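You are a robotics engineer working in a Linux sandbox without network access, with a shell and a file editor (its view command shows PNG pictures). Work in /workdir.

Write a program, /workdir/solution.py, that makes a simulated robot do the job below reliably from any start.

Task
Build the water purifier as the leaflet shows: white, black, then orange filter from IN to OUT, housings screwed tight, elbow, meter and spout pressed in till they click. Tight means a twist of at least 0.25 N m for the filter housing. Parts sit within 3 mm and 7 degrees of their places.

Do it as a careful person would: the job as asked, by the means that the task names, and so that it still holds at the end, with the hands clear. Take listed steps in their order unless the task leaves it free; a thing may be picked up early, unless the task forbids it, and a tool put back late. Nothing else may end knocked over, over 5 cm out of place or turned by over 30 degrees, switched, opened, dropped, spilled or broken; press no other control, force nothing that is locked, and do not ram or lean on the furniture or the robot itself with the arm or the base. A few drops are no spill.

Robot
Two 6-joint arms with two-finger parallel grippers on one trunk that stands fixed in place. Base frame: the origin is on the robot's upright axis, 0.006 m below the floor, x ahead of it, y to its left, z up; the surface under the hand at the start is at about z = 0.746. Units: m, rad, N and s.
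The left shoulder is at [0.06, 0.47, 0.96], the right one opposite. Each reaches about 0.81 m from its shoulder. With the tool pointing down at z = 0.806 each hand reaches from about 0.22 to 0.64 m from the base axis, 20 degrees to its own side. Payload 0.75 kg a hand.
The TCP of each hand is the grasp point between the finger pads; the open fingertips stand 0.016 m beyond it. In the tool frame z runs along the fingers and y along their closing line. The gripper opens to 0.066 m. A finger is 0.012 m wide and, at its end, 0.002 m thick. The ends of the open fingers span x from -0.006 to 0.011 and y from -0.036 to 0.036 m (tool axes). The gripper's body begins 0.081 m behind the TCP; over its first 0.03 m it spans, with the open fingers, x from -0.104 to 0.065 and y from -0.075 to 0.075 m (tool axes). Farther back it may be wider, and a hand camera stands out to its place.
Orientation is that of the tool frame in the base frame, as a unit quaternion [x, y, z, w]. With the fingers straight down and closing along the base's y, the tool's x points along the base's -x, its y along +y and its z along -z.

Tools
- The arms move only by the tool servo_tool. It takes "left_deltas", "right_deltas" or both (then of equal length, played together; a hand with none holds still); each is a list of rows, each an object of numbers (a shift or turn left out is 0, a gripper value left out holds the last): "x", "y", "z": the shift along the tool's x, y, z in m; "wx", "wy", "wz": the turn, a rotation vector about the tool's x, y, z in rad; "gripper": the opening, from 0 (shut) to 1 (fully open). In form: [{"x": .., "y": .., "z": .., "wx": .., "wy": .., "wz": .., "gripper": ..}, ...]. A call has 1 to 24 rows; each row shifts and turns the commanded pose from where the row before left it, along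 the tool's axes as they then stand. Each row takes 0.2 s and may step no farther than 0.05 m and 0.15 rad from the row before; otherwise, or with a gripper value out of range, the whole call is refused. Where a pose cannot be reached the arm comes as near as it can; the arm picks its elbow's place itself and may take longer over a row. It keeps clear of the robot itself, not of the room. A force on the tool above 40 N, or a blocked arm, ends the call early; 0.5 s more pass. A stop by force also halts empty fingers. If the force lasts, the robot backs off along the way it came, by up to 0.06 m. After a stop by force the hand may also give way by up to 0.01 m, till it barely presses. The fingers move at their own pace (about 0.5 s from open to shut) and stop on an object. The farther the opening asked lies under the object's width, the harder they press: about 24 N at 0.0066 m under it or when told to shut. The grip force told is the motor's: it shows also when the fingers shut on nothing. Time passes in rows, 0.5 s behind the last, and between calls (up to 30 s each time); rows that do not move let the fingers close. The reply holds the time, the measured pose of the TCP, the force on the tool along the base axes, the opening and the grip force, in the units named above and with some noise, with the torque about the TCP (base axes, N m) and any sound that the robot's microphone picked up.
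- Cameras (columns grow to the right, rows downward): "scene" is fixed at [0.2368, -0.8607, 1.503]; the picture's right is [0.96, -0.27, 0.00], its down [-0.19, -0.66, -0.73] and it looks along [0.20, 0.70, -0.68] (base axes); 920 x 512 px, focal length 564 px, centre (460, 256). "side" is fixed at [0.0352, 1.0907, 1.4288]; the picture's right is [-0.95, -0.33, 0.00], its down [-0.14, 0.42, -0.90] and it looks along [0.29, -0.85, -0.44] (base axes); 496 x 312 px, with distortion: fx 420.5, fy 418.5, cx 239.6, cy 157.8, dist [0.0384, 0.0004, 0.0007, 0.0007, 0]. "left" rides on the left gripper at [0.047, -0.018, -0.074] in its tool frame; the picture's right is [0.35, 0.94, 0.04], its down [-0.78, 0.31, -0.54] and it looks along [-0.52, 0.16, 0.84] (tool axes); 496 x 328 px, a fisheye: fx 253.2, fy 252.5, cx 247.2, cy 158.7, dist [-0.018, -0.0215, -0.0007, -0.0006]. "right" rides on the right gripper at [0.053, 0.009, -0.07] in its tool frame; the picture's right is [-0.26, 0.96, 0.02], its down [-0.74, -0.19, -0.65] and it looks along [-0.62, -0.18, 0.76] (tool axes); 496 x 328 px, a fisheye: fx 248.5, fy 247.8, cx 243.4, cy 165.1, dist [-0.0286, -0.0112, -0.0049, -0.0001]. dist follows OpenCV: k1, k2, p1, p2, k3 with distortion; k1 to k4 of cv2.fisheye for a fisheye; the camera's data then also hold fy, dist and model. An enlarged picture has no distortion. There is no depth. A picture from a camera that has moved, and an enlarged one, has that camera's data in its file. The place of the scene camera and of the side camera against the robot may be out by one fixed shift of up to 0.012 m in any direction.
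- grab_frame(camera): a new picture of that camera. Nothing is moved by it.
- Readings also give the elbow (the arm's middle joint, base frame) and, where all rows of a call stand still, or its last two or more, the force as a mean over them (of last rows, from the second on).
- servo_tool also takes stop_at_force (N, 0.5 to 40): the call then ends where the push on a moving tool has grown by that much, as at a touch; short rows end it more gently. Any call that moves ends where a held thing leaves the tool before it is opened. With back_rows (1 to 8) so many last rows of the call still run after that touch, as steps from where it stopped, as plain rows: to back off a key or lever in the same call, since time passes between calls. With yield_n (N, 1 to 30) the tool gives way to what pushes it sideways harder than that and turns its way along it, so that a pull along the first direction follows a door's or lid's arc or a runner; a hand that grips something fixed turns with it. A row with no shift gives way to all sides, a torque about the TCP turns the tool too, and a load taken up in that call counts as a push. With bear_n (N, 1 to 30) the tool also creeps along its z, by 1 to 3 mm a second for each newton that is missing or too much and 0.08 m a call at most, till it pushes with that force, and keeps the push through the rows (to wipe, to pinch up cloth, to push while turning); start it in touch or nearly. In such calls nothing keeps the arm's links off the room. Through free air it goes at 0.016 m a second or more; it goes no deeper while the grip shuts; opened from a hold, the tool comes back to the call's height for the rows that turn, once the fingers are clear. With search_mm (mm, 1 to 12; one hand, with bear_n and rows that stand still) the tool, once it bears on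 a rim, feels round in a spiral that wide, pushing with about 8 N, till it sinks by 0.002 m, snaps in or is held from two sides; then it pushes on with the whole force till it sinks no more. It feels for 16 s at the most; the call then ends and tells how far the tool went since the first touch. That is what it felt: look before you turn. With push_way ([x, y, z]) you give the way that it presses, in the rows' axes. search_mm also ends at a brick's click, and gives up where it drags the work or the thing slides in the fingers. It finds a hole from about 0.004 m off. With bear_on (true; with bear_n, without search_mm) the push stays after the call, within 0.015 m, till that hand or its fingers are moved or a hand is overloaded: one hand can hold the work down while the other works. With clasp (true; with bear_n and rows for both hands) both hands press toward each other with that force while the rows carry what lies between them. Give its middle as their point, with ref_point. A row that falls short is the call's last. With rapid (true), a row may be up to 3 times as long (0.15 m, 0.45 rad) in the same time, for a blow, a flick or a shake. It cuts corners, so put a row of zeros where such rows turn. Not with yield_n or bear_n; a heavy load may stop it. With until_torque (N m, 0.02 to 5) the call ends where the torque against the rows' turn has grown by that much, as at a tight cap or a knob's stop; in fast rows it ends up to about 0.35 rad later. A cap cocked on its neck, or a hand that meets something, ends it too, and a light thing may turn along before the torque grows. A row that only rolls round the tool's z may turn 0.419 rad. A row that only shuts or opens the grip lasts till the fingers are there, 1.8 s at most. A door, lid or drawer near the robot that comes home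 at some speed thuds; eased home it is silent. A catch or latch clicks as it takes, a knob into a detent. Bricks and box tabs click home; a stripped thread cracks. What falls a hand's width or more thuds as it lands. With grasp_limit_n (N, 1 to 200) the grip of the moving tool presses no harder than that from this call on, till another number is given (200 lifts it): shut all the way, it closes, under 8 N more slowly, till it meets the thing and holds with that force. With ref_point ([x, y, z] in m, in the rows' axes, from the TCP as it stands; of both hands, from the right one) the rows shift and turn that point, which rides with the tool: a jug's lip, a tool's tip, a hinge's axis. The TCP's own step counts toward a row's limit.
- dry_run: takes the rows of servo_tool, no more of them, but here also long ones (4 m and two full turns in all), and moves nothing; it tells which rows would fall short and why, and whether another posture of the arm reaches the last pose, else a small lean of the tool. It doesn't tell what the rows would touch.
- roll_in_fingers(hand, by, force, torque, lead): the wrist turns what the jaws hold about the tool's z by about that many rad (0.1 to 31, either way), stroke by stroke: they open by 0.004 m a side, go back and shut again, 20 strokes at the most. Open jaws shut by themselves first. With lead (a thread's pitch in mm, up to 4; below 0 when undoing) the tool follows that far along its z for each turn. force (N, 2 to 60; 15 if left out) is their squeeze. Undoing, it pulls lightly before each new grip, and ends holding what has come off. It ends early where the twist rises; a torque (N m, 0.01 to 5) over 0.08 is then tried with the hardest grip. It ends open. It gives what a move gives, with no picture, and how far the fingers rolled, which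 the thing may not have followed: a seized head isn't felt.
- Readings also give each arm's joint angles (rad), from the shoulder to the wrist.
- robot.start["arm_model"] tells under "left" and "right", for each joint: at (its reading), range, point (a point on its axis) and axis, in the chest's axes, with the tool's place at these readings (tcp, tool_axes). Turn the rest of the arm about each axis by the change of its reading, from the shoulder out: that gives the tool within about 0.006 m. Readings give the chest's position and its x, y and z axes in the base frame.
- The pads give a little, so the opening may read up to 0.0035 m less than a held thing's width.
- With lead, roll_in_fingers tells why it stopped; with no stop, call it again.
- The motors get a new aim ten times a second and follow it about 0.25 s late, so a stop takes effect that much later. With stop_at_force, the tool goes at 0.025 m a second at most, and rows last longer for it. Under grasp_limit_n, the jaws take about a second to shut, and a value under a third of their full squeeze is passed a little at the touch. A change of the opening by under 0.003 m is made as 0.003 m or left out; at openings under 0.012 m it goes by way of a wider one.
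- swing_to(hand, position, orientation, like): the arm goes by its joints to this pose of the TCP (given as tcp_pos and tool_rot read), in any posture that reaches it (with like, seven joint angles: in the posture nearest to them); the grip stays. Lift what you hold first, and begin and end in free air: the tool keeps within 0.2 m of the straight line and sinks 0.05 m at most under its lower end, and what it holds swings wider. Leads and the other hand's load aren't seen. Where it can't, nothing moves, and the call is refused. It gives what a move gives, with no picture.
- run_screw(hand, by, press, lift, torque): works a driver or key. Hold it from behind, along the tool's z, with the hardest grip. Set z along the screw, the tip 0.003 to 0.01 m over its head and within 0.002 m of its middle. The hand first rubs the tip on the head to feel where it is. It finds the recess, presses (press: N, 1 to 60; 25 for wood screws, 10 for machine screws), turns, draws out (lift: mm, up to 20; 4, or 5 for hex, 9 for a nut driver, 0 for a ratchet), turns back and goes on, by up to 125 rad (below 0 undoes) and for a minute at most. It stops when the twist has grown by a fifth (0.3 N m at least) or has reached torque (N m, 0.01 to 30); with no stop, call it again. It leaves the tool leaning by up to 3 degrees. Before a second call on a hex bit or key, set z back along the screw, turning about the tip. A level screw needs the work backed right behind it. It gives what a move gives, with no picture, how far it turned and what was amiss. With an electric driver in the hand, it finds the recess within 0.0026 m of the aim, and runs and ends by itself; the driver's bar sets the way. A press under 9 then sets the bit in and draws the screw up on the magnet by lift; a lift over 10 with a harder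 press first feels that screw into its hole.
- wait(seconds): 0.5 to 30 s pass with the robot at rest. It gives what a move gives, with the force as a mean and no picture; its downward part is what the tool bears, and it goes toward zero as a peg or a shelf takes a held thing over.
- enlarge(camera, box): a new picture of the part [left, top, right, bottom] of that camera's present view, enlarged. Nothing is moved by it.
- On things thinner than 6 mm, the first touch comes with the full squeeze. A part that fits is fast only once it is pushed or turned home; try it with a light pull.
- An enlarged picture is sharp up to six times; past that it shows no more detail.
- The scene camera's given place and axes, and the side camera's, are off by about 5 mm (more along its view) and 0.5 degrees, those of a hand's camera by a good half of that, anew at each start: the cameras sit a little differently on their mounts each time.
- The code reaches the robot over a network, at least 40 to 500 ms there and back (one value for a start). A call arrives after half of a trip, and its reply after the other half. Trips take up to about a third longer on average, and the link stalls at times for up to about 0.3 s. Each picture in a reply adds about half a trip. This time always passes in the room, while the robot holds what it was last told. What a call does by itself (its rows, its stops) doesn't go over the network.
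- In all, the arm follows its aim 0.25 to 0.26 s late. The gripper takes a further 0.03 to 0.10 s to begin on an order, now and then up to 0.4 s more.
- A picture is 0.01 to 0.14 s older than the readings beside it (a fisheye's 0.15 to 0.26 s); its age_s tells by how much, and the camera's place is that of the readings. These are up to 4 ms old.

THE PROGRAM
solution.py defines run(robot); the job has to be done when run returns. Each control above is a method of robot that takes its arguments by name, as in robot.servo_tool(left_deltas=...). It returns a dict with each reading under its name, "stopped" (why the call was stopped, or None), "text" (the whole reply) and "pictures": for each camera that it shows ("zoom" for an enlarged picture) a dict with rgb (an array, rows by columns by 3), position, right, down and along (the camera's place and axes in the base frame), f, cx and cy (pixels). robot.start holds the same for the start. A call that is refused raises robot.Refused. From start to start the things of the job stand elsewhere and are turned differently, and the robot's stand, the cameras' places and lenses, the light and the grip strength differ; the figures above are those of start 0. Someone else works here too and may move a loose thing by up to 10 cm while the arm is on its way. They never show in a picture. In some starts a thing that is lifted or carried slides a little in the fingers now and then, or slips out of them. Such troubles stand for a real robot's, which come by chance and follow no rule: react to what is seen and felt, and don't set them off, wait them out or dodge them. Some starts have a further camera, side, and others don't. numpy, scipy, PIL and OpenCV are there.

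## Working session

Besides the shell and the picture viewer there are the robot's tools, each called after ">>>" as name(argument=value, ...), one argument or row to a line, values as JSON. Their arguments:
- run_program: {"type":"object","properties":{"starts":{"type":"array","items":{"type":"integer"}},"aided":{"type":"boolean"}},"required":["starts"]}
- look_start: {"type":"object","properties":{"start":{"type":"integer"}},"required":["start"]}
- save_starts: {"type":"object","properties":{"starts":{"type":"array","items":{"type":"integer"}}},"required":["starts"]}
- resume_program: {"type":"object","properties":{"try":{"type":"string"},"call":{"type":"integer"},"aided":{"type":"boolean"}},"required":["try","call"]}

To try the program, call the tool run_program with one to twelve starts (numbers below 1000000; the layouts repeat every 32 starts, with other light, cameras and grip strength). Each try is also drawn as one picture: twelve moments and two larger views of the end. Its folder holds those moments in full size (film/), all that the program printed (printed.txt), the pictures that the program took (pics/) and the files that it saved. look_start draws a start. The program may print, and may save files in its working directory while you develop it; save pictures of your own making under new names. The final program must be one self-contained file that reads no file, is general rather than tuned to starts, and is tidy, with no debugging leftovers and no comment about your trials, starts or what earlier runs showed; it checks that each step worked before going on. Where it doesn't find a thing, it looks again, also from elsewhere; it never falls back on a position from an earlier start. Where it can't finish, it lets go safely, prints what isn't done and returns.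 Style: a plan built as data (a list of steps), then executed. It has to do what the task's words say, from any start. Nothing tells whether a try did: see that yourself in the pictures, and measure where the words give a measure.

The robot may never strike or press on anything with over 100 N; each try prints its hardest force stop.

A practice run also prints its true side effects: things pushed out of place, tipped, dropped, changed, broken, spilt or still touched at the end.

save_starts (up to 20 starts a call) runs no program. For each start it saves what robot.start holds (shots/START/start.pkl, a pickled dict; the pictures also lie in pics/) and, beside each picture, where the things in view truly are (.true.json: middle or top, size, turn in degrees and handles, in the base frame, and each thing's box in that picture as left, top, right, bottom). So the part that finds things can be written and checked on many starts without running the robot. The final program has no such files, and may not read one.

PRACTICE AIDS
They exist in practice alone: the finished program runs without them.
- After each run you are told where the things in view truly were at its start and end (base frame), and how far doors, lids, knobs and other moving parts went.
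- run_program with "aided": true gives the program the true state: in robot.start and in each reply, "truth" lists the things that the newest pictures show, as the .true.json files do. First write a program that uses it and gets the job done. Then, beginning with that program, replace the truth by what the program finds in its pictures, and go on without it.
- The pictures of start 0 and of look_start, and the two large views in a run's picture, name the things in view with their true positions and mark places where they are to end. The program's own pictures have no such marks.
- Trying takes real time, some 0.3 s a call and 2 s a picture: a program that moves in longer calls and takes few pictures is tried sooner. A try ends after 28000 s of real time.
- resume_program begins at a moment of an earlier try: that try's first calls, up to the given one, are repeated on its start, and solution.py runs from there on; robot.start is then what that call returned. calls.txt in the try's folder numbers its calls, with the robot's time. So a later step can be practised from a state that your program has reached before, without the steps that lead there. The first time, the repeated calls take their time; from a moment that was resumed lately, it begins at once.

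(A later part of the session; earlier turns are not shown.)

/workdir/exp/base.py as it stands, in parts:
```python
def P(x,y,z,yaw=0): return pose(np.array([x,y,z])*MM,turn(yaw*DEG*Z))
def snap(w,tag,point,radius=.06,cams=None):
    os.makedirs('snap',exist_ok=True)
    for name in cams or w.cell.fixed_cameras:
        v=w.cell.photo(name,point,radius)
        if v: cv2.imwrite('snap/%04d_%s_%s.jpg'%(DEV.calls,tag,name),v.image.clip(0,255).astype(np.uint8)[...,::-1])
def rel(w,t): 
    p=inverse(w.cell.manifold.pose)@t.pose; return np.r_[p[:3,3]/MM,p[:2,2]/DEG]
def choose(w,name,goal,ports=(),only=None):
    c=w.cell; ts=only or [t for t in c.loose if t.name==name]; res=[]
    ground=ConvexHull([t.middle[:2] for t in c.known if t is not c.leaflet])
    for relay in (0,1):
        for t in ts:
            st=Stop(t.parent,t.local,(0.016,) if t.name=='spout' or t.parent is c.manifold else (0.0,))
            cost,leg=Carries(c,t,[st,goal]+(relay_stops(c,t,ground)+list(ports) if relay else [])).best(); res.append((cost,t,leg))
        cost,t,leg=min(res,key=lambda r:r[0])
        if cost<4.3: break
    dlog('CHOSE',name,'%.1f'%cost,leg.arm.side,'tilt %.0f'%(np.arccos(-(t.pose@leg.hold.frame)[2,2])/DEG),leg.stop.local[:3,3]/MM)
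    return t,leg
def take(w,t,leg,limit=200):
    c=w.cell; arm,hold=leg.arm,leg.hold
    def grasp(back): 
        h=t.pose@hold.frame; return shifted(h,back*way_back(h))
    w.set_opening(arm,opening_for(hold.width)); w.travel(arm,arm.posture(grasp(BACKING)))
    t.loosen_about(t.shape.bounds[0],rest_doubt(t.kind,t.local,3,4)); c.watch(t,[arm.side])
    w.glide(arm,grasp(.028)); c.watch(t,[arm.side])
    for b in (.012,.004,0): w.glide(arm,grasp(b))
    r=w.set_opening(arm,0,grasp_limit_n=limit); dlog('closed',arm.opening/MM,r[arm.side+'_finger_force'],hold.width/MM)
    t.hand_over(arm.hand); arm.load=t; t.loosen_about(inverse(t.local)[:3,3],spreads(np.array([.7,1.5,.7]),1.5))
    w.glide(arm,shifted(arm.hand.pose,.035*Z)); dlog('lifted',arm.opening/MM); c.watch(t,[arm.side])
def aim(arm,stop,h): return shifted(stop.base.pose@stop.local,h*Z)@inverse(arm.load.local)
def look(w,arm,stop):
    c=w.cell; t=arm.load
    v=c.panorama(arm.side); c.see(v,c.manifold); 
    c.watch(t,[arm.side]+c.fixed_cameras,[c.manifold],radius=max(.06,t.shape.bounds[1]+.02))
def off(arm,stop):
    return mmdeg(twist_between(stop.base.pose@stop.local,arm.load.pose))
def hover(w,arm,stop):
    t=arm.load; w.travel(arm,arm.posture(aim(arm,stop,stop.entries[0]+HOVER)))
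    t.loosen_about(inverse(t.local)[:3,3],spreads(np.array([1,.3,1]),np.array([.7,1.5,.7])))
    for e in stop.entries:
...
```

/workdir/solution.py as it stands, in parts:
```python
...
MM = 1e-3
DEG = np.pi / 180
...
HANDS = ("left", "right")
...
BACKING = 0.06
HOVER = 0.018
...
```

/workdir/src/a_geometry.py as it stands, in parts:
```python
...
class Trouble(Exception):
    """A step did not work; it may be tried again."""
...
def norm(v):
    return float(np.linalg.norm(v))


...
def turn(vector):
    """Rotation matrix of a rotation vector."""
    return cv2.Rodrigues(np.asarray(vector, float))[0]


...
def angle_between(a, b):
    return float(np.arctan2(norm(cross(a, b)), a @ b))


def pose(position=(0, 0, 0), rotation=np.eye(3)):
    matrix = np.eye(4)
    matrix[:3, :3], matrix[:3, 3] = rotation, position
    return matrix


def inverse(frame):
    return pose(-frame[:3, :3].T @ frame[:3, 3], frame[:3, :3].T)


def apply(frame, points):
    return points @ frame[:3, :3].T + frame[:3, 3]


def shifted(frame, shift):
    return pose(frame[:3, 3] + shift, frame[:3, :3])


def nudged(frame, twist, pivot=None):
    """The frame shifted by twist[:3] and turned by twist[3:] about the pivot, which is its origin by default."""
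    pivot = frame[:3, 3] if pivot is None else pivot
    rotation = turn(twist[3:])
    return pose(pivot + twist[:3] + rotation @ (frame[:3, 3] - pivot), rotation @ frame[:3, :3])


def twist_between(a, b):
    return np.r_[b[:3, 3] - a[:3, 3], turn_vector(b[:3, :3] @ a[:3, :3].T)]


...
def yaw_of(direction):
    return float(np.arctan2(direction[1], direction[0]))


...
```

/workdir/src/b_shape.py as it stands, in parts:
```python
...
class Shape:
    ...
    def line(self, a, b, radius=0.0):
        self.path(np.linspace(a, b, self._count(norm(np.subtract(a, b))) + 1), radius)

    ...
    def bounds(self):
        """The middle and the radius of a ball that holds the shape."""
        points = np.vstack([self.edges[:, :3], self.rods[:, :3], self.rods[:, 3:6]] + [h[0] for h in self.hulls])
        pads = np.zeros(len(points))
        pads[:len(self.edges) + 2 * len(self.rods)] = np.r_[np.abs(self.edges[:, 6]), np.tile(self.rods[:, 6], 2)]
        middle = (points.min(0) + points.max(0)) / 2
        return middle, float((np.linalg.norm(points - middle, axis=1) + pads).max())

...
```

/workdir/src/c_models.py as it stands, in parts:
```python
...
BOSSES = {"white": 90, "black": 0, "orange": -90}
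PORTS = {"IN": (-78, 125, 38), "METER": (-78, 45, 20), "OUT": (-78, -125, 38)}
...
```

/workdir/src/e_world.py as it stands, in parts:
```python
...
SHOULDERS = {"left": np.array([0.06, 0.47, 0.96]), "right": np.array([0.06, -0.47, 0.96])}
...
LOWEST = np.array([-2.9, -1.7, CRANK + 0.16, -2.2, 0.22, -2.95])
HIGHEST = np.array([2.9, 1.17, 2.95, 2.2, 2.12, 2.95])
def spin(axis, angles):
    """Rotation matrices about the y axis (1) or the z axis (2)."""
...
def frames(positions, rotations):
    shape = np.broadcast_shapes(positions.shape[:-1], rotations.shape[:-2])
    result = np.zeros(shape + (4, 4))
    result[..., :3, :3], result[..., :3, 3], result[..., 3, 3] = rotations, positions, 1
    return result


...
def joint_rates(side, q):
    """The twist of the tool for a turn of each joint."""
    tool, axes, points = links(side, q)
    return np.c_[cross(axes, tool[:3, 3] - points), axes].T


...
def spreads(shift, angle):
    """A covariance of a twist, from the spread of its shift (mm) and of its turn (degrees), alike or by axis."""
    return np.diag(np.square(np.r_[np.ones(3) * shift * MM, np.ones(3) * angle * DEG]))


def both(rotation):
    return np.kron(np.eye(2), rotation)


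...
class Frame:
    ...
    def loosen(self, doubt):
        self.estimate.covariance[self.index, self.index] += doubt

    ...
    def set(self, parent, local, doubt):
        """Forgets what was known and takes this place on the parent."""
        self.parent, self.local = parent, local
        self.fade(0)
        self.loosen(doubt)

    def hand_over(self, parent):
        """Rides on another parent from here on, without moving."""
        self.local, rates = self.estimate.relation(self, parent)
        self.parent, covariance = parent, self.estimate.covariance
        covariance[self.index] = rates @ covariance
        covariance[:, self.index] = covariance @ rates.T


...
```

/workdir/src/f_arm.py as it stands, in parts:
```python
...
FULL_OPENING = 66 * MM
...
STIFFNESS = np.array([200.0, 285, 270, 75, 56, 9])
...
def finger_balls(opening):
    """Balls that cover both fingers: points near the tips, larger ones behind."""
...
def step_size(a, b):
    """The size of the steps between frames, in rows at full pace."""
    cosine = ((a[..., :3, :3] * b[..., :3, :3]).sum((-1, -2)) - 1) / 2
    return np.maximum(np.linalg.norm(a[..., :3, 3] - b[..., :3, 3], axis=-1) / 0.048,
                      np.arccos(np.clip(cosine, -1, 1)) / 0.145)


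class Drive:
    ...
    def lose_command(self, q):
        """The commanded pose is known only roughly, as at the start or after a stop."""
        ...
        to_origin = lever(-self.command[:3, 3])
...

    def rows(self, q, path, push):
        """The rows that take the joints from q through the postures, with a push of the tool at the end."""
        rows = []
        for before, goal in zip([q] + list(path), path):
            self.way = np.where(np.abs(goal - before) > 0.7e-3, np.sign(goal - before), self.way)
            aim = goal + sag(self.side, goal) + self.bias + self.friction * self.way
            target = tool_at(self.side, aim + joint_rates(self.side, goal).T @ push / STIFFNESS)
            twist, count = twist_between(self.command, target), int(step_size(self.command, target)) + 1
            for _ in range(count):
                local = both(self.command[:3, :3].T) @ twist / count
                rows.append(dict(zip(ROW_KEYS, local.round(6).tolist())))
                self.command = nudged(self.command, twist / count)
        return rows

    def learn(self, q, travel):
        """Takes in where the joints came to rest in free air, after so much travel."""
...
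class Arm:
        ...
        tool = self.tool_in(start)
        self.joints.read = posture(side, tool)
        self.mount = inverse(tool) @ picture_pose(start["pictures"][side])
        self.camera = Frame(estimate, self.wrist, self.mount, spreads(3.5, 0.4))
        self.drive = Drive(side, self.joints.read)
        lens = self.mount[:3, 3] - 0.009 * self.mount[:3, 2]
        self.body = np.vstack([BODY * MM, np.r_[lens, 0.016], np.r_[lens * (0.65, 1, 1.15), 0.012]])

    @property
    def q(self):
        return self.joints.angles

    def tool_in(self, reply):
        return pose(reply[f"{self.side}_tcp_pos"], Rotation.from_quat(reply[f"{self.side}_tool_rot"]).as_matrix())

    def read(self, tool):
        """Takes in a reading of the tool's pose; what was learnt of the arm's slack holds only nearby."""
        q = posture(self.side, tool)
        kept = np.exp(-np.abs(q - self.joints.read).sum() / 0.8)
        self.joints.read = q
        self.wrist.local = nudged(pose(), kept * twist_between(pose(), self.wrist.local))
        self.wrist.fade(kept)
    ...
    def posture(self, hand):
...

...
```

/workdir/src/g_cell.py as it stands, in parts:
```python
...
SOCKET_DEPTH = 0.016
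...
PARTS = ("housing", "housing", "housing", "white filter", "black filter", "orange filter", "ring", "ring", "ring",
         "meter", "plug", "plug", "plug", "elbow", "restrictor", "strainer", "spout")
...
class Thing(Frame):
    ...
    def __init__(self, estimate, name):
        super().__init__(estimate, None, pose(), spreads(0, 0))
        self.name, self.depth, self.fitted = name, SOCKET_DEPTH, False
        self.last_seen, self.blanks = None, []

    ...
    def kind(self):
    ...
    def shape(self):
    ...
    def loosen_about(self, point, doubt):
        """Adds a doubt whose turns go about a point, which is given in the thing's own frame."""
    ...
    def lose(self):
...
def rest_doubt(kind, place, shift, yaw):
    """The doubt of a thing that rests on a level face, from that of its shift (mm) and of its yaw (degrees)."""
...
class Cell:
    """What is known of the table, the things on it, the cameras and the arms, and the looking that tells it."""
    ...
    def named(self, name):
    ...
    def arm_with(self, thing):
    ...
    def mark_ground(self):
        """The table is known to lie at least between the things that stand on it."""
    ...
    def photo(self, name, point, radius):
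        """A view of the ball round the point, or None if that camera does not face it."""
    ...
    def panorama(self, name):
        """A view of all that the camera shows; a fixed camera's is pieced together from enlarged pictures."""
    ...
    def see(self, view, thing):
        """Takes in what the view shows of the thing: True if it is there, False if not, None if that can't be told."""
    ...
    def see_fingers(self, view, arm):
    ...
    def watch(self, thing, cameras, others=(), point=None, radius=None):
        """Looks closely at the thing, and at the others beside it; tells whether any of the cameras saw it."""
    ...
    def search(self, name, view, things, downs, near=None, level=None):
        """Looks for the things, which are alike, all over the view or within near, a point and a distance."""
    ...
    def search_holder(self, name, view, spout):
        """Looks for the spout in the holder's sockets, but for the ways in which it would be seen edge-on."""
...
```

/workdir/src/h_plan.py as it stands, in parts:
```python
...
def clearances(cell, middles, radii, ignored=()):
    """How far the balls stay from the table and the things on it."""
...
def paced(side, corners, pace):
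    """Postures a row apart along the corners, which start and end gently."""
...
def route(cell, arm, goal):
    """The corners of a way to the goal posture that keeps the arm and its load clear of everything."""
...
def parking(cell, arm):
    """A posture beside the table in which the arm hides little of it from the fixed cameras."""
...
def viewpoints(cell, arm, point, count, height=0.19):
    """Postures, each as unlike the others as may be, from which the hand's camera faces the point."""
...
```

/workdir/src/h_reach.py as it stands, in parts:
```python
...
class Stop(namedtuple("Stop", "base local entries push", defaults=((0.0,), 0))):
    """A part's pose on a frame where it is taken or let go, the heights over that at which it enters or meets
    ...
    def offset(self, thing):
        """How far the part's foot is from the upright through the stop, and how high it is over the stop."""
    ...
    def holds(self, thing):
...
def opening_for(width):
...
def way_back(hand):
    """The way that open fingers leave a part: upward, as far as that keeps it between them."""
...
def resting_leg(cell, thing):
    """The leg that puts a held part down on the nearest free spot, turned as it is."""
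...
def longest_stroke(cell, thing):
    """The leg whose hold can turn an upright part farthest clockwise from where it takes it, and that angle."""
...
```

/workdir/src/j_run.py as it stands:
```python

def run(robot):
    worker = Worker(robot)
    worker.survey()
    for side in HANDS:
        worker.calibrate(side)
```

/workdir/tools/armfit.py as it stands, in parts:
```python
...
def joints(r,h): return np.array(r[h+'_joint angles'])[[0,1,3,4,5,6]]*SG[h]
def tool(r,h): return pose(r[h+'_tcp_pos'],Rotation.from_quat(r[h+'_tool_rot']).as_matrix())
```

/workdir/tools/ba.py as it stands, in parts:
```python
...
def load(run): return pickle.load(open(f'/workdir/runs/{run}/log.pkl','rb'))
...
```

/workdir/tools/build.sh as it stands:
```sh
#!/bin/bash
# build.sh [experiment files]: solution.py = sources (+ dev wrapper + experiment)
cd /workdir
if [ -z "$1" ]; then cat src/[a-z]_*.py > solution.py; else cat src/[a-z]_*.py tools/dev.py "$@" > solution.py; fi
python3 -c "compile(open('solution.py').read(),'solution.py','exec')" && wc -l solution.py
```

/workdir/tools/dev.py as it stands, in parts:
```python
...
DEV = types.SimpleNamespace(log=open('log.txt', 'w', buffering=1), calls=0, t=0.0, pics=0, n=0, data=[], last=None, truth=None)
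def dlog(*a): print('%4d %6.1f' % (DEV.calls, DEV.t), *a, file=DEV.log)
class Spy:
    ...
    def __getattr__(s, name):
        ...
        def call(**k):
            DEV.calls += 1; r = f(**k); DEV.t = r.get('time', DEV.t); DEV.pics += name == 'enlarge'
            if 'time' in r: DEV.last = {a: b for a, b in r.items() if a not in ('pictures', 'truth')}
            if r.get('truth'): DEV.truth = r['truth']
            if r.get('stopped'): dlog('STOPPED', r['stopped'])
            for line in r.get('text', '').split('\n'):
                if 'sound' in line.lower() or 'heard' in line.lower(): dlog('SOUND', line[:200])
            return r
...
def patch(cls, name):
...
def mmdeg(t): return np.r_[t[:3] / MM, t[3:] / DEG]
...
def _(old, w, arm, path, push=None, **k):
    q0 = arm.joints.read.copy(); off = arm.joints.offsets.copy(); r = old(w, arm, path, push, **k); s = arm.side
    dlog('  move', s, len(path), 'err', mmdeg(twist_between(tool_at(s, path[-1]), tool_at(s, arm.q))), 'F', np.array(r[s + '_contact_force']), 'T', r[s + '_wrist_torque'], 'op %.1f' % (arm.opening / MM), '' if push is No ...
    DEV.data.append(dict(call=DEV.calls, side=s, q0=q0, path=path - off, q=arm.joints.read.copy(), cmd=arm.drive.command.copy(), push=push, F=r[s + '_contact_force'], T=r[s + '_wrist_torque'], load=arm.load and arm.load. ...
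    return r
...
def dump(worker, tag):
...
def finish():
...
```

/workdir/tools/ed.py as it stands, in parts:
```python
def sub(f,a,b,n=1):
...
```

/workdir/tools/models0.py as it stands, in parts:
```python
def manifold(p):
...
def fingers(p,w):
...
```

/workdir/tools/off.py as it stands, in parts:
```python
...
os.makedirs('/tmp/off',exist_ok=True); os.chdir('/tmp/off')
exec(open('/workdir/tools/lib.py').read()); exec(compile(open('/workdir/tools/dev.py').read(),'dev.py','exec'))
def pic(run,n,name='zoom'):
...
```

```bash
cd /workdir && git --version 2>/dev/null; cat > src/i_move.py <<'EOF'

# ------------------------------------------------------------------------------------------------------ moving

class Mover:
    """Moves the arms, one at a time."""

    def __init__(self, robot):
        self.robot, self.cell = robot, Cell(robot)
        self.parkings = {side: parking(self.cell, arm) for side, arm in self.cell.arms.items()}

    def servo(self, arm, rows, **options):
        """Plays the rows up to their end or a stop; gives the last reply."""
        for first in range(0, len(rows), 24):
            held_at = arm.opening
            reply = self.robot.servo_tool(**{f"{arm.side}_deltas": rows[first:first + 24]}, **options)
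            self.cell.read(reply)
            if reply["stopped"]:
                arm.drive.lose_command(arm.joints.read)
            if arm.load:
                arm.load.clicked |= "click" in reply["text"]
                if arm.opening < 0.3 * held_at or "left the tool" in (reply["stopped"] or ""):
                    thing, arm.load = arm.load, None
                    thing.lose()
                    raise Trouble(f"the {thing.name} slipped out of the fingers")
            if reply["stopped"]:
                break
        return reply

    def follow(self, arm, path, push=None, **options):
        """Takes the arm through the postures: in free air, or else in touch and pushing down that hard."""
        before = arm.joints.read
        path = np.clip(path, LOWEST - 0.08, HIGHEST + 0.08) - arm.joints.offsets
        reply = self.servo(arm, arm.drive.rows(before, path, push or 0) + [{}], **options)
        if push is None:
            if reply["stopped"]:
                raise Trouble(f"the {arm.side} arm was stopped: {reply['stopped']}")
            arm.drive.learn(arm.joints.read, np.abs(arm.joints.read - before).sum())
        return reply

    def glide(self, arm, hand, push=None):
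        """Takes the hand straight to that frame."""
        start = arm.hand.pose
        twist, shares = twist_between(start, hand), np.linspace(0, 1, int(step_size(start, hand) / 0.3) + 2)
        path = arm.posture(np.array([nudged(start, twist * share) for share in shares]))
        if np.abs(np.diff(path, axis=0)).max() > 0.6:
            raise Trouble(f"the {arm.side} arm cannot go straight there")
        return self.follow(arm, path[1:], push)

    def set_opening(self, arm, opening):
        self.servo(arm, [{"gripper": float(np.clip(opening / FULL_OPENING, 0, 1))}])

    def back_off(self, arm):
        """Takes the open fingers up and away from what may lie between them."""
        hand = arm.hand.pose
        self.glide(arm, shifted(hand, BACKING * way_back(hand)))

    def park(self, *arms):
        for arm in arms:
            if np.abs(arm.q - self.parkings[arm.side]).max() > 0.25:
                self.follow(arm, paced(arm.side, route(self.cell, arm, self.parkings[arm.side]), 0.9))

    def park_both(self):
        self.park(*self.cell.arms.values())

    def travel(self, arm, goal):
        self.park(*(other for other in self.cell.arms.values() if other is not arm))
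        self.follow(arm, paced(arm.side, route(self.cell, arm, goal), 0.7 if arm.load else 0.9))


# ----------------------------------------------------------------------------------------------------- finding

class Finder(Mover):
    """Finds the things, and finds them again."""

    def survey(self):
        cell = self.cell
        self.park_both()
        for name in cell.fixed_cameras:
            if len(cell.known) < len(cell.things):
                cell.survey(name, cell.panorama(name))
        if not cell.manifold.parent:
            self.locate(cell.manifold)
        cell.watch(cell.manifold, cell.fixed_cameras)

    def calibrate(self, side):
        """Learns the errors of an arm and of its camera from views of the manifold and of the fingers."""
        cell, arm, good = self.cell, self.cell.arms[side], 0
        point = apply(cell.manifold.pose, np.array([-0.03, 0.04 if side == "left" else -0.04, 0]))
        for i, goal in enumerate(viewpoints(cell, arm, point, 7)):
            self.set_opening(arm, FULL_OPENING if i % 2 == 0 else 40 * MM)
            self.travel(arm, goal)
            view = cell.panorama(side)
            if i < 4:
                cell.see_fingers(view, arm)
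            good += bool(cell.see(view, cell.manifold))
            if good > 3:
                cell.survey(side, view)
        if good < 4:
            raise Trouble(f"the {side} hand's camera did not see the manifold often enough")

    def hand_views(self, spot, count):
        """Views of a spot on the table from the nearer hand."""
        cell, spot = self.cell, np.r_[spot[:2], self.cell.table.pose[2, 3]]
        arm = cell.arms[min(HANDS, key=lambda side: norm(SHOULDERS[side] - spot))]
        for goal in viewpoints(cell, arm, spot, count):
            self.set_opening(arm, FULL_OPENING)
            self.travel(arm, goal)
            yield arm.side, cell.panorama(arm.side)

    def views(self, last_seen):
        """Views that may show a missing thing, the likeliest first, each with the region to search."""
        if last_seen is not None:
            for name, view in self.hand_views(last_seen, 2):
                yield name, view, (last_seen, 0.14)
        self.park_both()
        for name in self.cell.fixed_cameras:
            yield name, self.cell.panorama(name), None
        for y, x in itertools.product((0.1, 0.4, -0.15, -0.5), (0.38, 0.68)):
            for name, view in self.hand_views((x, y), 1):
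                yield name, view, (np.array([x, y]), 0.22)

    def locate(self, thing):
        """Looks for a thing whose place is unknown, in every way that it may have come to rest."""
        cell = self.cell
        for name, view, near in self.views(thing.last_seen):
            if thing.name == "spout" and cell.holder.parent:
                cell.search_holder(name, view, thing)
            if not thing.parent:
                cell.search(name, view, [thing], thing.kind.downs, near)
            if thing.parent:
                return
        raise Trouble(f"the {thing.name} was not found")

    def find_the_rest(self):
        """Looks from elsewhere for the parts that the first views did not show."""
        cell, views = self.cell, self.views(None)
        while cell.missing and (found := next(views, None)):
            cell.survey(*found[:2])
        cell.mark_ground()
EOF
cat > src/j_work.py <<'EOF'


# ---------------------------------------------------------------------------------------------------- handling

class Handler(Finder):
    """Takes parts and puts them somewhere."""

    def confirm(self, leg):
        """Sees, from just above it, that the part is still where it was."""
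        cell, thing = self.cell, leg.thing
        before = thing.middle
        thing.loosen_about(thing.shape.bounds[0], rest_doubt(thing.kind, thing.local, 3, 4))
        if not (cell.watch(thing, [leg.arm.side]) or cell.watch(thing, cell.fixed_cameras)):
            thing.lose()
            raise Trouble(f"the {thing.name} is not where it was")
        if norm(thing.middle - before) > 8 * MM:
            raise Trouble(f"the {thing.name} needs another hold")

    def close_on(self, leg):
        """Shuts the fingers, and checks by their opening that the part is between them."""
        thing, arm, hold = leg.thing, leg.arm, leg.hold
        self.set_opening(arm, 0)
        if not max(hold.width - 4 * MM, 2 * MM) < arm.opening < hold.width + 3 * MM:
            self.set_opening(arm, opening_for(hold.width))
            raise Trouble(f"the fingers missed the {thing.name}")
        thing.hand_over(arm.hand)
        thing.local = shifted(thing.local, -apply(thing.local, hold.frame[:3, 3])[1] * Y)
        arm.load = thing

    def take(self, leg):
        cell, thing, arm = self.cell, leg.thing, leg.arm

        def grasp(back):
            hand = thing.pose @ leg.hold.frame
            return shifted(hand, back * way_back(hand))

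        self.set_opening(arm, opening_for(leg.hold.width))
        self.travel(arm, arm.posture(grasp(BACKING)))
        self.confirm(leg)
        self.glide(arm, grasp(0.028))
        self.confirm(leg)
        for back in (0.012, 0.004, 0):
            self.glide(arm, grasp(back))
            if (arm.hand.pose - grasp(back))[2, 3] > 5 * MM:
                raise Trouble(f"the fingers met something beside the {thing.name}")
        self.close_on(leg)

    def see_load(self, arm, cameras, others=()):
        """Sees how the part sits in the fingers, where it may have slid."""
        thing = arm.load
        radius = max(0.06, thing.shape.bounds[1] + 0.02) if others else None
        for shift, angle in ((1, 2), (5, 10)):
            thing.loosen_about(inverse(thing.local)[:3, 3], spreads(shift * np.array([1, 0.3, 1]),
                                                                    angle * np.array([0.5, 1, 0.5])))
            if self.cell.watch(thing, cameras, others, radius=radius):
                break

    def lift(self, arm):
        """Raises the part straight out of what it stands in."""
        thing = arm.load
        if thing.depth:
            self.glide(arm, shifted(arm.hand.pose, (thing.depth + HOVER) * Z))
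            thing.depth = 0
            self.see_load(arm, [arm.side])

    def aim(self, leg, height):
        """The frame of the hand that holds the part so high over the leg's stop."""
        return shifted(leg.stop.pose, height * Z) @ inverse(leg.thing.local)

    def line_up(self, leg, entry):
        """Brings the part to just above a height at which it enters something, by what the cameras show of both."""
        cell, arm, base, before = self.cell, leg.arm, leg.stop.base, leg.thing.local
        self.glide(arm, self.aim(leg, entry + 0.012))
        if base is cell.table:
            self.see_load(arm, [arm.side])
        else:
            cell.manifold.loosen(spreads(np.array([0.3, 0.3, 0]), 0.1 * Z))
            cell.see(cell.panorama(arm.side), cell.manifold)
            if base is not cell.manifold:
                base.loosen(spreads(0, np.array([0.7, 0.7, 0])))
            self.see_load(arm, [arm.side] + cell.fixed_cameras, [base])
        if step_size(self.aim(leg, 0), leg.stop.pose @ inverse(before)) > 0.6:
            raise Trouble(f"the {leg.thing.name} slid in the fingers")
        for height in (0.008, 0.005, 0.002):
            self.glide(arm, self.aim(leg, entry + height))

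    def lowest(self, leg):
        """The least height over the stop at which the fingertips still have room to open."""
        tips = np.vstack([finger_balls(opening)[:, :3] for opening in (leg.arm.opening, opening_for(leg.hold.width))])
        heights = np.arange(-3, 3.1, 0.5) * MM
        room = clearances(self.cell, np.array([apply(self.aim(leg, height), tips) for height in heights]), np.array(0),
                          [leg.thing]).min(1)
        return heights[np.argmax(np.minimum(room, 0.3 * MM))]

    def sink(self, leg):
        """Lowers the part till it rests; where it sticks, the push grows up to what the stop allows."""
        thing, stop, lowest, push = leg.thing, leg.stop, self.lowest(leg), 0
        thing.depth = max(stop.entries[0], SOCKET_DEPTH)
        for _ in range(24):
            before = stop.offset(thing)[1]
            reply = self.glide(leg.arm, self.aim(leg, max(before - 4 * MM, lowest)), push)
            height = stop.offset(thing)[1]
            if thing.clicked or reply["stopped"] or height < lowest + (-2 * MM if stop.push else 0.7 * MM):
                break
            if before - height < MM:
                limit = stop.push if stop.holds(thing) else min(stop.push, 15)
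                if push >= limit:
                    break
                push = min(push + 7.5, limit)
        if push:
            self.glide(leg.arm, self.aim(leg, height), 0)
        if not (stop.holds(thing) if stop.entries[-1] else height < 4 * MM):
            raise Trouble(f"the {thing.name} did not go down into its place")

    def let_go(self, leg):
        """Opens the fingers and backs off; the part is taken to stay as it was held."""
        thing, arm = leg.thing, leg.arm
        thing.hand_over(leg.stop.base)
        arm.load = None
        self.set_opening(arm, opening_for(leg.hold.width))
        self.back_off(arm)

    def put(self, leg):
        arm, stop = leg.arm, leg.stop
        if stop.holds(leg.thing):
            self.glide(arm, self.aim(leg, stop.offset(leg.thing)[1]), 0, leg.thing.pose[:3, 3])
        else:
            self.lift(arm)
            self.travel(arm, arm.posture(self.aim(leg, stop.entries[0] + HOVER)))
            for entry in stop.entries:
                self.line_up(leg, entry)
                leg.thing.depth = stop.entries[0] - stop.entries[-1]
        self.sink(leg)
        self.let_go(leg)

    def see_at(self, thing, arm, base, local, doubt):
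        """Tells whether the part is near that pose on the base; if not, what was known of it stays."""
        cell, before = self.cell, (thing.parent, thing.local, spreads(2, 3))
        thing.set(base, local, doubt)
        if base is cell.table:
            seen = cell.watch(thing, [arm.side]) or cell.watch(thing, cell.fixed_cameras)
        else:
            seen = cell.watch(thing, [arm.side] + cell.fixed_cameras, [base],
                              radius=max(0.05, thing.shape.bounds[1] + 0.02))
        if not seen:
            thing.set(*before)
        return seen

    def see_left(self, leg):
        """Sees that the part stayed where it was let go."""
        thing, stop = leg.thing, leg.stop
        if stop.base is self.cell.table:
            guess = (stop.local, rest_doubt(thing.kind, stop.local, 3, 4))
        else:
            guess = (thing.local, spreads(np.array([1, 1, 3]), 3))
        if not self.see_at(thing, leg.arm, stop.base, *guess):
            thing.lose()
            raise Trouble(f"the {thing.name} did not stay where it was put")

    def carry(self, leg, goal):
        """Does a leg, and settles its end anew by how the part really sits in the fingers; gives the leg as done."""
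        if not leg.arm.load:
            self.take(leg)
            if not leg.stop.holds(leg.thing):
                self.lift(leg.arm)
            leg = next_leg(self.cell, [leg.thing], goal)[1] or resting_leg(self.cell, leg.thing)
        self.put(leg)
        return leg

    def bring(self, name, goal):
        """Carries a part of that kind to the goal and lets it go there; gives the last leg."""
        cell = self.cell
        for _ in range(6):
            things = [thing for thing in cell.named(name) if not thing.fitted]
            things = ([thing for thing in things if cell.arm_with(thing) or (thing.parent and goal.holds(thing))]
                      or things)
            for thing in things:
                if not thing.parent:
                    self.locate(thing)
            leg = next_leg(cell, things, goal)[1]
            if not leg and not cell.arm_with(things[0]):
                raise Trouble(f"no hand can bring the {name} there")
            leg = self.carry(leg or resting_leg(cell, things[0]), goal)
            if leg.last:
                return leg
            self.see_left(leg)
        raise Trouble(f"the {name} did not get there")

    def free_hands(self):
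        """After a mishap, takes empty fingers away from whatever they are near."""
        for arm in self.cell.arms.values():
            if not arm.load and arm.hand.pose[2, 3] < self.cell.table.pose[2, 3] + 0.18:
                self.back_off(arm)


# ---------------------------------------------------------------------------------------------------- building

class Seat(namedtuple("Seat", "part base foot yaw entries release push")):
    """Where a part belongs on a base: its foot (mm) and yaw (degrees), the heights at which the foot meets something
    on the way down, the height at which the part is let go, and the hardest push (N) that it gets."""

    @property
    def home(self):
        return pose(np.array(self.foot) * MM, turn(self.yaw * DEG * Z))

    def stop(self, cell):
        return Stop(cell.named(self.base)[0], shifted(self.home, (self.release - self.foot[2]) * MM * Z),
                    tuple((entry - self.release) * MM for entry in self.entries), self.push)


class Builder(Handler):
    """Fits the parts."""

    def check_home(self, thing, seat):
        """Counts the part as fitted if it was seen in its seat."""
        off = inverse(seat.home) @ thing.local
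        yaw = 0 if thing.kind.round else abs(yaw_of(off[:3, 0]))
        if norm(off[:2, 3]) > 2.5 * MM or off[2, 3] > 2 * MM or max(angle_between(off[:3, 2], Z), yaw) > 5 * DEG:
            raise Trouble(f"the {thing.name} is not home")
        thing.fitted = True

    def drop_in(self, seat):
        """Lets a part go as deep in its seat as the fingers get; it falls the rest of the way."""
        leg = self.bring(seat.part, seat.stop(self.cell))
        if not self.see_at(leg.thing, leg.arm, leg.stop.base, seat.home, spreads(1, np.array([2, 2, 0]))):
            self.see_left(leg)
        self.check_home(leg.thing, seat)

    def push_on(self, seat):
        leg = self.bring(seat.part, seat.stop(self.cell))
        self.see_left(leg)
        self.check_home(leg.thing, seat)

    def click_in(self, seat):
        leg = self.bring(seat.part, seat.stop(self.cell))
        self.see_left(leg)
        if not leg.thing.clicked:
            raise Trouble(f"the {seat.part} did not click")
        self.check_home(leg.thing, seat)

    def swivel(self, leg, place, start, end, push=None, **options):
        """Turns the hand clockwise about the axis of the part, from one angle past the leg's hold to another."""
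        angles = np.linspace(start, end, 2 + int(abs(end - start) / (7.5 * DEG)))[1:]
        hands = place @ frames(np.zeros(3), spin(2, -angles)) @ leg.hold.frame
        if push is not None:
            hands[:, 2, 3] = leg.arm.hand.pose[2, 3]
        reply = self.follow(leg.arm, leg.arm.posture(hands), push, **options)
        lag = yaw_of((inverse(place) @ leg.arm.hand.pose @ inverse(hands[-1]) @ place)[:3, 0])
        return reply, end - lag

    def tighten(self, leg, place, angle):
        """Goes on in small steps from where the housing came down on its ring."""
        for _ in range(3):
            reply, _ = self.swivel(leg, place, angle, angle + 6 * DEG, SCREW_PUSH)
            angle += 6 * DEG
            if reply[f"{leg.arm.side}_wrist_torque"][2] > TIGHT_READING:
                break

    def screw_on(self, seat):
        cell = self.cell
        leg = self.bring(seat.part, seat.stop(cell))
        self.see_left(leg)
        thing = leg.thing
        thing.set(cell.manifold, shifted(seat.home, 3 * MM * Z), spreads(0.5, 0.3))
        (leg, span), place = longest_stroke(cell, thing), thing.pose
        self.take(leg)
        for _ in range(int(MOST_TURN / (span - 15 * DEG))):
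            reply, angle = self.swivel(leg, place, 0, span - 15 * DEG, SCREW_PUSH, until_torque=SEATED_TORQUE)
            if "torque" in (reply["stopped"] or ""):
                self.tighten(leg, place, angle)
                break
            leg.arm.load = None
            self.set_opening(leg.arm, FULL_OPENING)
            thing.set(cell.manifold, shifted(seat.home, 3 * MM * Z), spreads(0.5, 0.3))
            self.swivel(leg, place, angle, 0)
            self.close_on(leg)
        self.let_go(leg)
        self.see_left(leg)
        self.check_home(thing, seat)


SCREW_PUSH, SEATED_TORQUE, TIGHT_READING, MOST_TURN = 4, 0.35, 0.5, 2000 * DEG
EOF
cat > src/k_run.py <<'EOF'


# ---------------------------------------------------------------------------------------------------- the plan

Step = namedtuple("Step", "words action arguments", defaults=((),))


def on_boss(part, colour, height, entries, release, push):
    return Seat(part, "manifold", (0, BOSSES[colour], height), 0, entries, release, push),


def in_port(part, port, yaw, depth, release_depth, push):
    x, y, top = PORTS[port]
    return Seat(part, "manifold", (x, y, top - depth), yaw, (top,), top - release_depth, push),


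PLAN = [
    Step("look over the table", Builder.survey),
    *(Step(f"learn the errors of the {side} arm", Builder.calibrate, (side,)) for side in HANDS),
    Step("find the remaining parts", Builder.find_the_rest),
    *(Step(f"lay a ring round the {colour} filter's boss", Builder.drop_in, on_boss("ring", colour, 0, (17,), 17, 0))
      for colour in BOSSES),
    *(Step(f"set the {colour} filter on its spigot", Builder.push_on,
           on_boss(f"{colour} filter", colour, 16, (32,), 16, 10)) for colour in BOSSES),
    *(Step(f"push a plug into the {colour} filter", Builder.push_on,
           (Seat("plug", f"{colour} filter", (0, 0, 86.5), 0, (95,), 86.5, 22),)) for colour in BOSSES),
    *(Step(f"screw a housing tight over the {colour} filter", Builder.screw_on,
           on_boss("housing", colour, 5, (120, 16), 11, 4)) for colour in ("black", "white", "orange")),
    Step("put the strainer into IN", Builder.drop_in, in_port("strainer", "IN", 0, 34, 7, 0)),
    Step("put the restrictor into OUT", Builder.drop_in, in_port("restrictor", "OUT", 0, 34, 7, 0)),
    Step("click the spout into OUT", Builder.click_in, in_port("spout", "OUT", 180, 16, 16, 27)),
    Step("click the elbow into IN", Builder.click_in, in_port("elbow", "IN", 90, 16.8, 16.8, 27)),
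    Step("click the meter into its port", Builder.click_in, in_port("meter", "METER", 0, 17, 17, 27)),
    Step("take the hands away", Builder.park_both),
]
ATTEMPTS = 8


def attempt(builder, step):
    """Does the step, again after each mishap; gives the last mishap if it could not be done."""
    mishap = None
    for _ in range(ATTEMPTS):
        try:
            if mishap:
                builder.free_hands()
            step.action(builder, *step.arguments)
            return None
        except (Trouble, builder.robot.Refused) as trouble:
            mishap = trouble
    return mishap


def run(robot):
    builder = Builder(robot)
    for done, step in enumerate(PLAN):
        mishap = attempt(builder, step)
        if mishap:
            print(f"Stopped, because {mishap}. Not done: {'; '.join(step.words for step in PLAN[done:-1])}.")
            return
    print("The purifier is built.")
EOF
rm src/i_work.py src/j_run.py
cat > /tmp/e.py <<'EOF'
exec(open('/workdir/tools/ed.py').read())
sub('src/f_arm.py','with a push of the tool at the end.','with a downward push of the tool.')
sub('src/f_arm.py','aim + joint_rates(self.side, goal).T @ push / STIFFNESS','aim - joint_rates(self.side, goal)[2] * push / STIFFNESS')
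sub('src/i_move.py','''    def glide(self, arm, hand, push=None):
        """Takes the hand straight to that frame."""
        start = arm.hand.pose
        twist, shares = twist_between(start, hand), np.linspace(0, 1, int(step_size(start, hand) / 0.3) + 2)
        path = arm.posture(np.array([nudged(start, twist * share) for share in shares]))
''','''    def glide(self, arm, hand, push=None):
        """Takes the hand to that frame; the foot of its load, or else the hand itself, goes straight."""
        guide = arm.load.local if arm.load else pose()
        start, end = arm.hand.pose @ guide, hand @ guide
        twist, shares = twist_between(start, end), np.linspace(0, 1, int(step_size(start, end) / 0.3) + 2)
        path = arm.posture(np.array([nudged(start, twist * share) for share in shares]) @ inverse(guide))
''')
sub('src/j_work.py',', 0, leg.thing.pose[:3, 3])',', 0)')
sub('src/g_cell.py','self.name, self.depth, self.fitted = name, SOCKET_DEPTH, False','self.name, self.depth, self.clicked, self.fitted = name, SOCKET_DEPTH, False, False')
sub('src/g_cell.py','''    @property
    def loose(self):''','''    @property
    def missing(self):
        return [thing for thing in self.things if not thing.parent and thing.name in PARTS]

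    @property
    def loose(self):''')
sub('tools/dev.py',"'' if push is None else 'push %s' % push[:3])","'' if push is None else 'push %s' % push)")
sub('tools/dev.py',"if 'sound' in line.lower() or 'heard' in line.lower()","if any(x in line.lower() for x in ('sound', 'heard', 'click', 'thud', 'crack'))")
open('/workdir/tools/dev.py','a').write('''
def P(x,y,z,yaw=0): return pose(np.array([x,y,z])*MM,turn(yaw*DEG*Z))
def rel(c,t):
    p=inverse(c.manifold.pose)@t.pose; return np.r_[p[:3,3]/MM,np.arcsin(p[:2,2].clip(-1,1))/DEG,yaw_of(p[:3,0])/DEG]
def snap(w,tag,point,radius=.06,cams=None):
    os.makedirs('snap',exist_ok=True)
    for name in cams or w.cell.fixed_cameras:
        v=w.cell.photo(name,point,radius)
        if v: cv2.imwrite('snap/%04d_%s_%s.jpg'%(DEV.calls,tag,name),v.image.clip(0,255).astype(np.uint8)[...,::-1])
def tilt_of(h): return np.arccos(np.clip(-h[2,2],-1,1))/DEG
@patch(Trouble,'__init__')
def _(old,e,text): old(e,text); dlog('TROUBLE',text); DEV.troubles.append('%d:%s'%(DEV.calls,text.replace('the ','')[:60]))
DEV.troubles=[]
_next_leg=next_leg
def next_leg(cell,things,goal,*a):
    t=time.process_time(); cost,leg=_next_leg(cell,things,goal,*a)
    dlog('LEG',things[0].name,'%.1f'%cost,'%.1fs'%(time.process_time()-t),*([leg.arm.side,'held' if leg.arm.load else '','tilt %.0f>%.0f'%(tilt_of(leg.thing.pose@leg.hold.frame),tilt_of(leg.stop.pose@leg.hold.frame)),'w%.0f'%(leg.hold.width/MM),'from',leg.thing.middle/MM,'to',leg.stop.local[:3,3]/MM,'yaw %.0f'%(yaw_of(leg.stop.local[:3,0])/DEG),leg.last] if leg else []))
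    return cost,leg
@patch(Mover,'glide')
def _(old,w,arm,hand,push=None):
    r=old(w,arm,hand,push)
    if arm.load and norm((arm.load.pose-w.cell.manifold.pose)[:2,3])<.16: dlog('      at',rel(w.cell,arm.load))
    return r
@patch(Handler,'close_on')
def _(old,w,leg):
    d=mmdeg(twist_between(pose(),inverse(leg.thing.pose@leg.hold.frame)@leg.arm.hand.pose))
    try: old(w,leg)
    finally: dlog('CLOSED',leg.thing.name,'op %.1f of %.1f'%(leg.arm.opening/MM,leg.hold.width/MM),d)
@patch(Handler,'see_load')
def _(old,w,arm,*a):
    b=inverse(arm.load.local); r=old(w,arm,*a); dlog('  INHAND',arm.load.name,mmdeg(twist_between(b,inverse(arm.load.local)))); return r
@patch(Handler,'see_at')
def _(old,w,t,*a):
    r=old(w,t,*a); dlog('SEEN',t.name,r,rel(w.cell,t) if t.parent else None); return r
@patch(Builder,'swivel')
def _(old,w,leg,place,a,b,push=None,**k):
    r,got=old(w,leg,place,a,b,push,**k)
    if push is not None: dlog('TURN %.0f>%.0f got %.1f'%(a/DEG,b/DEG,got/DEG),'z %.1f'%rel(w.cell,leg.thing)[2],'T',r[leg.arm.side+'_wrist_torque'])
    return r,got
def run_steps(robot,steps,w=None,final=True):
    w=w or Builder(Spy(robot)); res='DONE'
    try:
        for step in steps:
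            i=PLAN.index(step) if step in PLAN else -1; dlog('STEP',i,step.words); m=attempt(w,step); dump(w,'s%d'%i)
            if i==3: dlog('MISSING',[t.name for t in w.cell.things if not t.parent])
            if m: res='FAILED %d %s'%(i,step.words); break
    except Exception: res='CRASH '+traceback.format_exc()[-500:]; dump(w,'crash')
    dlog(res); print(res,'|'.join(DEV.troubles)[:600])
    if final: snap(w,'end',apply(w.cell.manifold.pose,np.array([-.03,0,.05])),.19)
    finish(); return w
''')
EOF
python3 /tmp/e.py
cat > exp/f1.py <<'EOF'
ATTEMPTS=2
def run(robot):
    w=Builder(Spy(robot))
    run_steps(robot,PLAN[:4],w,False)
    for s in PLAN[16:21]:
        run_steps(robot,[s],w,False)
        x,y,z=s.arguments[0].foot; snap(w,s.arguments[0].part,apply(w.cell.manifold.pose,np.array([x,y,35])*MM),.04,w.cell.fixed_cameras+[a for a in HANDS if norm(w.cell.arms[a].q-w.parkings[a])>.5])
        if any(a.load for a in w.cell.arms.values()): break
EOF
tools/build.sh exp/f1.py
```

```text
2396 solution.py
```

>>> run_program(
  starts=[3,5],
)

```text
start 3: the program ran to its end; ended at 400 s after 262 calls; force stops 0; side effects: inlet elbow is still touched; picture: runs/018_start3/film.png
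truly, at the start (base frame, m): sealing ring middle [0.323, -0.09, 0.765], turned -86.0 degrees; white filter middle [0.424, -0.435, 0.796], turned -17.0 degrees; filter plug middle [0.467, -0.328, 0.757], turned -79.0 degrees; sealing ring middle [0.324, -0.177, 0.765], turned 71.0 degrees; black filter middle [0.644, -0.181, 0.796], turned 19.0 degrees; filter plug middle [0.496, -0.297, 0.757], turned 31.0 degrees; sealing ring middle [0.327, -0.265, 0.765], turned 92.0 degrees; orange filter middle [0.576, -0.345, 0.796], turned -93.0 degrees; filter plug middle [0.668, -0.335, 0.757], turned 20.0 degrees; inlet strainer middle [0.585, -0.109, 0.757], turned -106.0 degrees; flow restrictor middle [0.604, -0.267, 0.757], turned -158.0 degrees; filter housing middle [0.374, 0.369, 0.778], turned 157.0 degrees; filter housing middle [0.6, 0.188, 0.778], turned 62.0 degrees; filter housing middle [0.452, 0.257, 0.778], turned 12.0 degrees; inlet elbow middle [0.492, 0.127, 0.758], turned 112.0 degrees; pressure meter middle [0.505, 0.364, 0.769], turned 4.0 degrees
truly, at the end (base frame, m): sealing ring middle [0.323, -0.09, 0.765], turned -86.0 degrees; white filter middle [0.424, -0.435, 0.796], turned -17.0 degrees; filter plug middle [0.467, -0.328, 0.757], turned -79.0 degrees; sealing ring middle [0.324, -0.177, 0.765], turned 71.0 degrees; black filter middle [0.644, -0.181, 0.796], turned 19.0 degrees; filter plug middle [0.496, -0.297, 0.757], turned 31.0 degrees; sealing ring middle [0.327, -0.265, 0.765], turned 92.0 degrees; orange filter middle [0.576, -0.345, 0.796], turned -93.0 degrees; filter plug middle [0.668, -0.335, 0.757], turned 20.0 degrees; filter housing middle [0.374, 0.369, 0.778], turned 157.0 degrees; filter housing middle [0.6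, 0.188, 0.778], turned 62.0 degrees; filter housing middle [0.452, 0.257, 0.778], turned 12.0 degrees; inlet elbow middle [0.407, 0.02, 0.826], turned -22.0 degrees; pressure meter middle [0.505, 0.364, 0.769], turned 4.0 degrees; outlet spout middle [0.416, -0.236, 0.857], turned -81.0 degrees; fitting block middle [0.345, 0.151, 0.76], turned -81.0 degrees
DONE 
calls 81 pics 45 sim 142s cpu 10s mem 272MB
FAILED 16 put the strainer into IN 103:strainer did not go down into its place|123:strainer is not home
calls 123 pics 60 sim 198s cpu 12s mem 272MB
FAILED 17 put the restrictor into OUT 103:strainer did not go down into its place|123:strainer is not home|154:restrictor is not home|162:restrictor is not where it was
calls 162 pics 77 sim 249s cpu 14s mem 272MB
FAILED 18 click the spout into OUT 103:strainer did not go down into its place|123:strainer is not home|154:restrictor is not home|162:restrictor is not where it was|190:spout did not go down into its place|216:spout did not click
calls 216 pics 95 sim 322s cpu 17s mem 272MB
FAILED 19 click the elbow into IN 103:strainer did not go down into its place|123:strainer is not home|154:restrictor is not home|162:restrictor is not where it was|190:spout did not go down into its place|216:spout did not click|259:left arm cannot go straight there|259:left arm cannot go straight there
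calls 259 pics 109 sim 398s cpu 19s mem 272MB

start 5: the program ran to its end; ended at 360 s after 270 calls; force stops 0; side effects: fitting block tipped; inlet elbow is still touched; picture: runs/018_start5/film.png
truly, at the start (base frame, m): sealing ring middle [0.288, 0.019, 0.76], turned -77.0 degrees; white filter middle [0.36, -0.308, 0.791], turned -105.0 degrees; filter plug middle [0.59, -0.313, 0.752], turned 13.0 degrees; sealing ring middle [0.31, -0.068, 0.76], turned -79.0 degrees; black filter middle [0.327, -0.412, 0.791], turned -60.0 degrees; filter plug middle [0.617, -0.452, 0.752], turned -28.0 degrees; sealing ring middle [0.332, -0.155, 0.76], turned 104.0 degrees; orange filter middle [0.509, -0.328, 0.791], turned -87.0 degrees; filter plug middle [0.612, -0.104, 0.752], turned -151.0 degrees; inlet strainer middle [0.597, -0.173, 0.753], turned -79.0 degrees; flow restrictor middle [0.527, 0.133, 0.753], turned 151.0 degrees; filter housing middle [0.595, 0.045, 0.773], turned -57.0 degrees; filter housing middle [0.404, 0.373, 0.773], turned 14.0 degrees; filter housing middle [0.711, 0.251, 0.773], turned -70.0 degrees; inlet elbow middle [0.329, 0.101, 0.753], turned -76.0 degrees; pressure meter middle [0.542, 0.215, 0.765], turned -55.0 degrees
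truly, at the end (base frame, m): sealing ring middle [0.288, 0.019, 0.76], turned -77.0 degrees; white filter middle [0.36, -0.308, 0.791], turned -105.0 degrees; filter plug middle [0.59, -0.313, 0.752], turned 13.0 degrees; sealing ring middle [0.31, -0.068, 0.76], turned -79.0 degrees; black filter middle [0.327, -0.412, 0.791], turned -60.0 degrees; filter plug middle [0.617, -0.452, 0.752], turned -28.0 degrees; sealing ring middle [0.332, -0.155, 0.76], turned 104.0 degrees; orange filter middle [0.509, -0.328, 0.791], turned -87.0 degrees; filter plug middle [0.612, -0.104, 0.752], turned -151.0 degrees; inlet strainer middle [0.408, 0.032, 0.783], turned -46.0 degrees; flow restrictor middle [0.412, -0.218, 0.783], turned 4.0 degrees; filter housing middle [0.595, 0.045, 0.773], turned -57.0 degrees; filter housing middle [0.404, 0.373, 0.773], turned 14.0 degrees; filter housing middle [0.711, 0.251, 0.773], turned -70.0 degrees; inlet elbow middle [0.408, 0.025, 0.822], turned 90.0 degrees; pressure meter middle [0.542, 0.215, 0.765], turned -55.0 degrees
DONE 
calls 92 pics 58 sim 120s cpu 19s mem 283MB
FAILED 16 put the strainer into IN 120:strainer is not home|134:fingers missed strainer
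calls 134 pics 69 sim 179s cpu 21s mem 283MB
FAILED 17 put the restrictor into OUT 120:strainer is not home|134:fingers missed strainer|171:restrictor is not where it was|205:restrictor is not home
calls 205 pics 93 sim 275s cpu 25s mem 283MB
FAILED 18 click the spout into OUT 120:strainer is not home|134:fingers missed strainer|171:restrictor is not where it was|205:restrictor is not home|218:fingers missed spout|224:spout is not where it was
calls 224 pics 101 sim 296s cpu 26s mem 283MB
FAILED 19 click the elbow into IN 120:strainer is not home|134:fingers missed strainer|171:restrictor is not where it was|205:restrictor is not home|218:fingers missed spout|224:spout is not where it was|267:left arm cannot go straight there|267:left arm cannot go straight there
calls 267 pics 112 sim 360s cpu 28s mem 283MB
```

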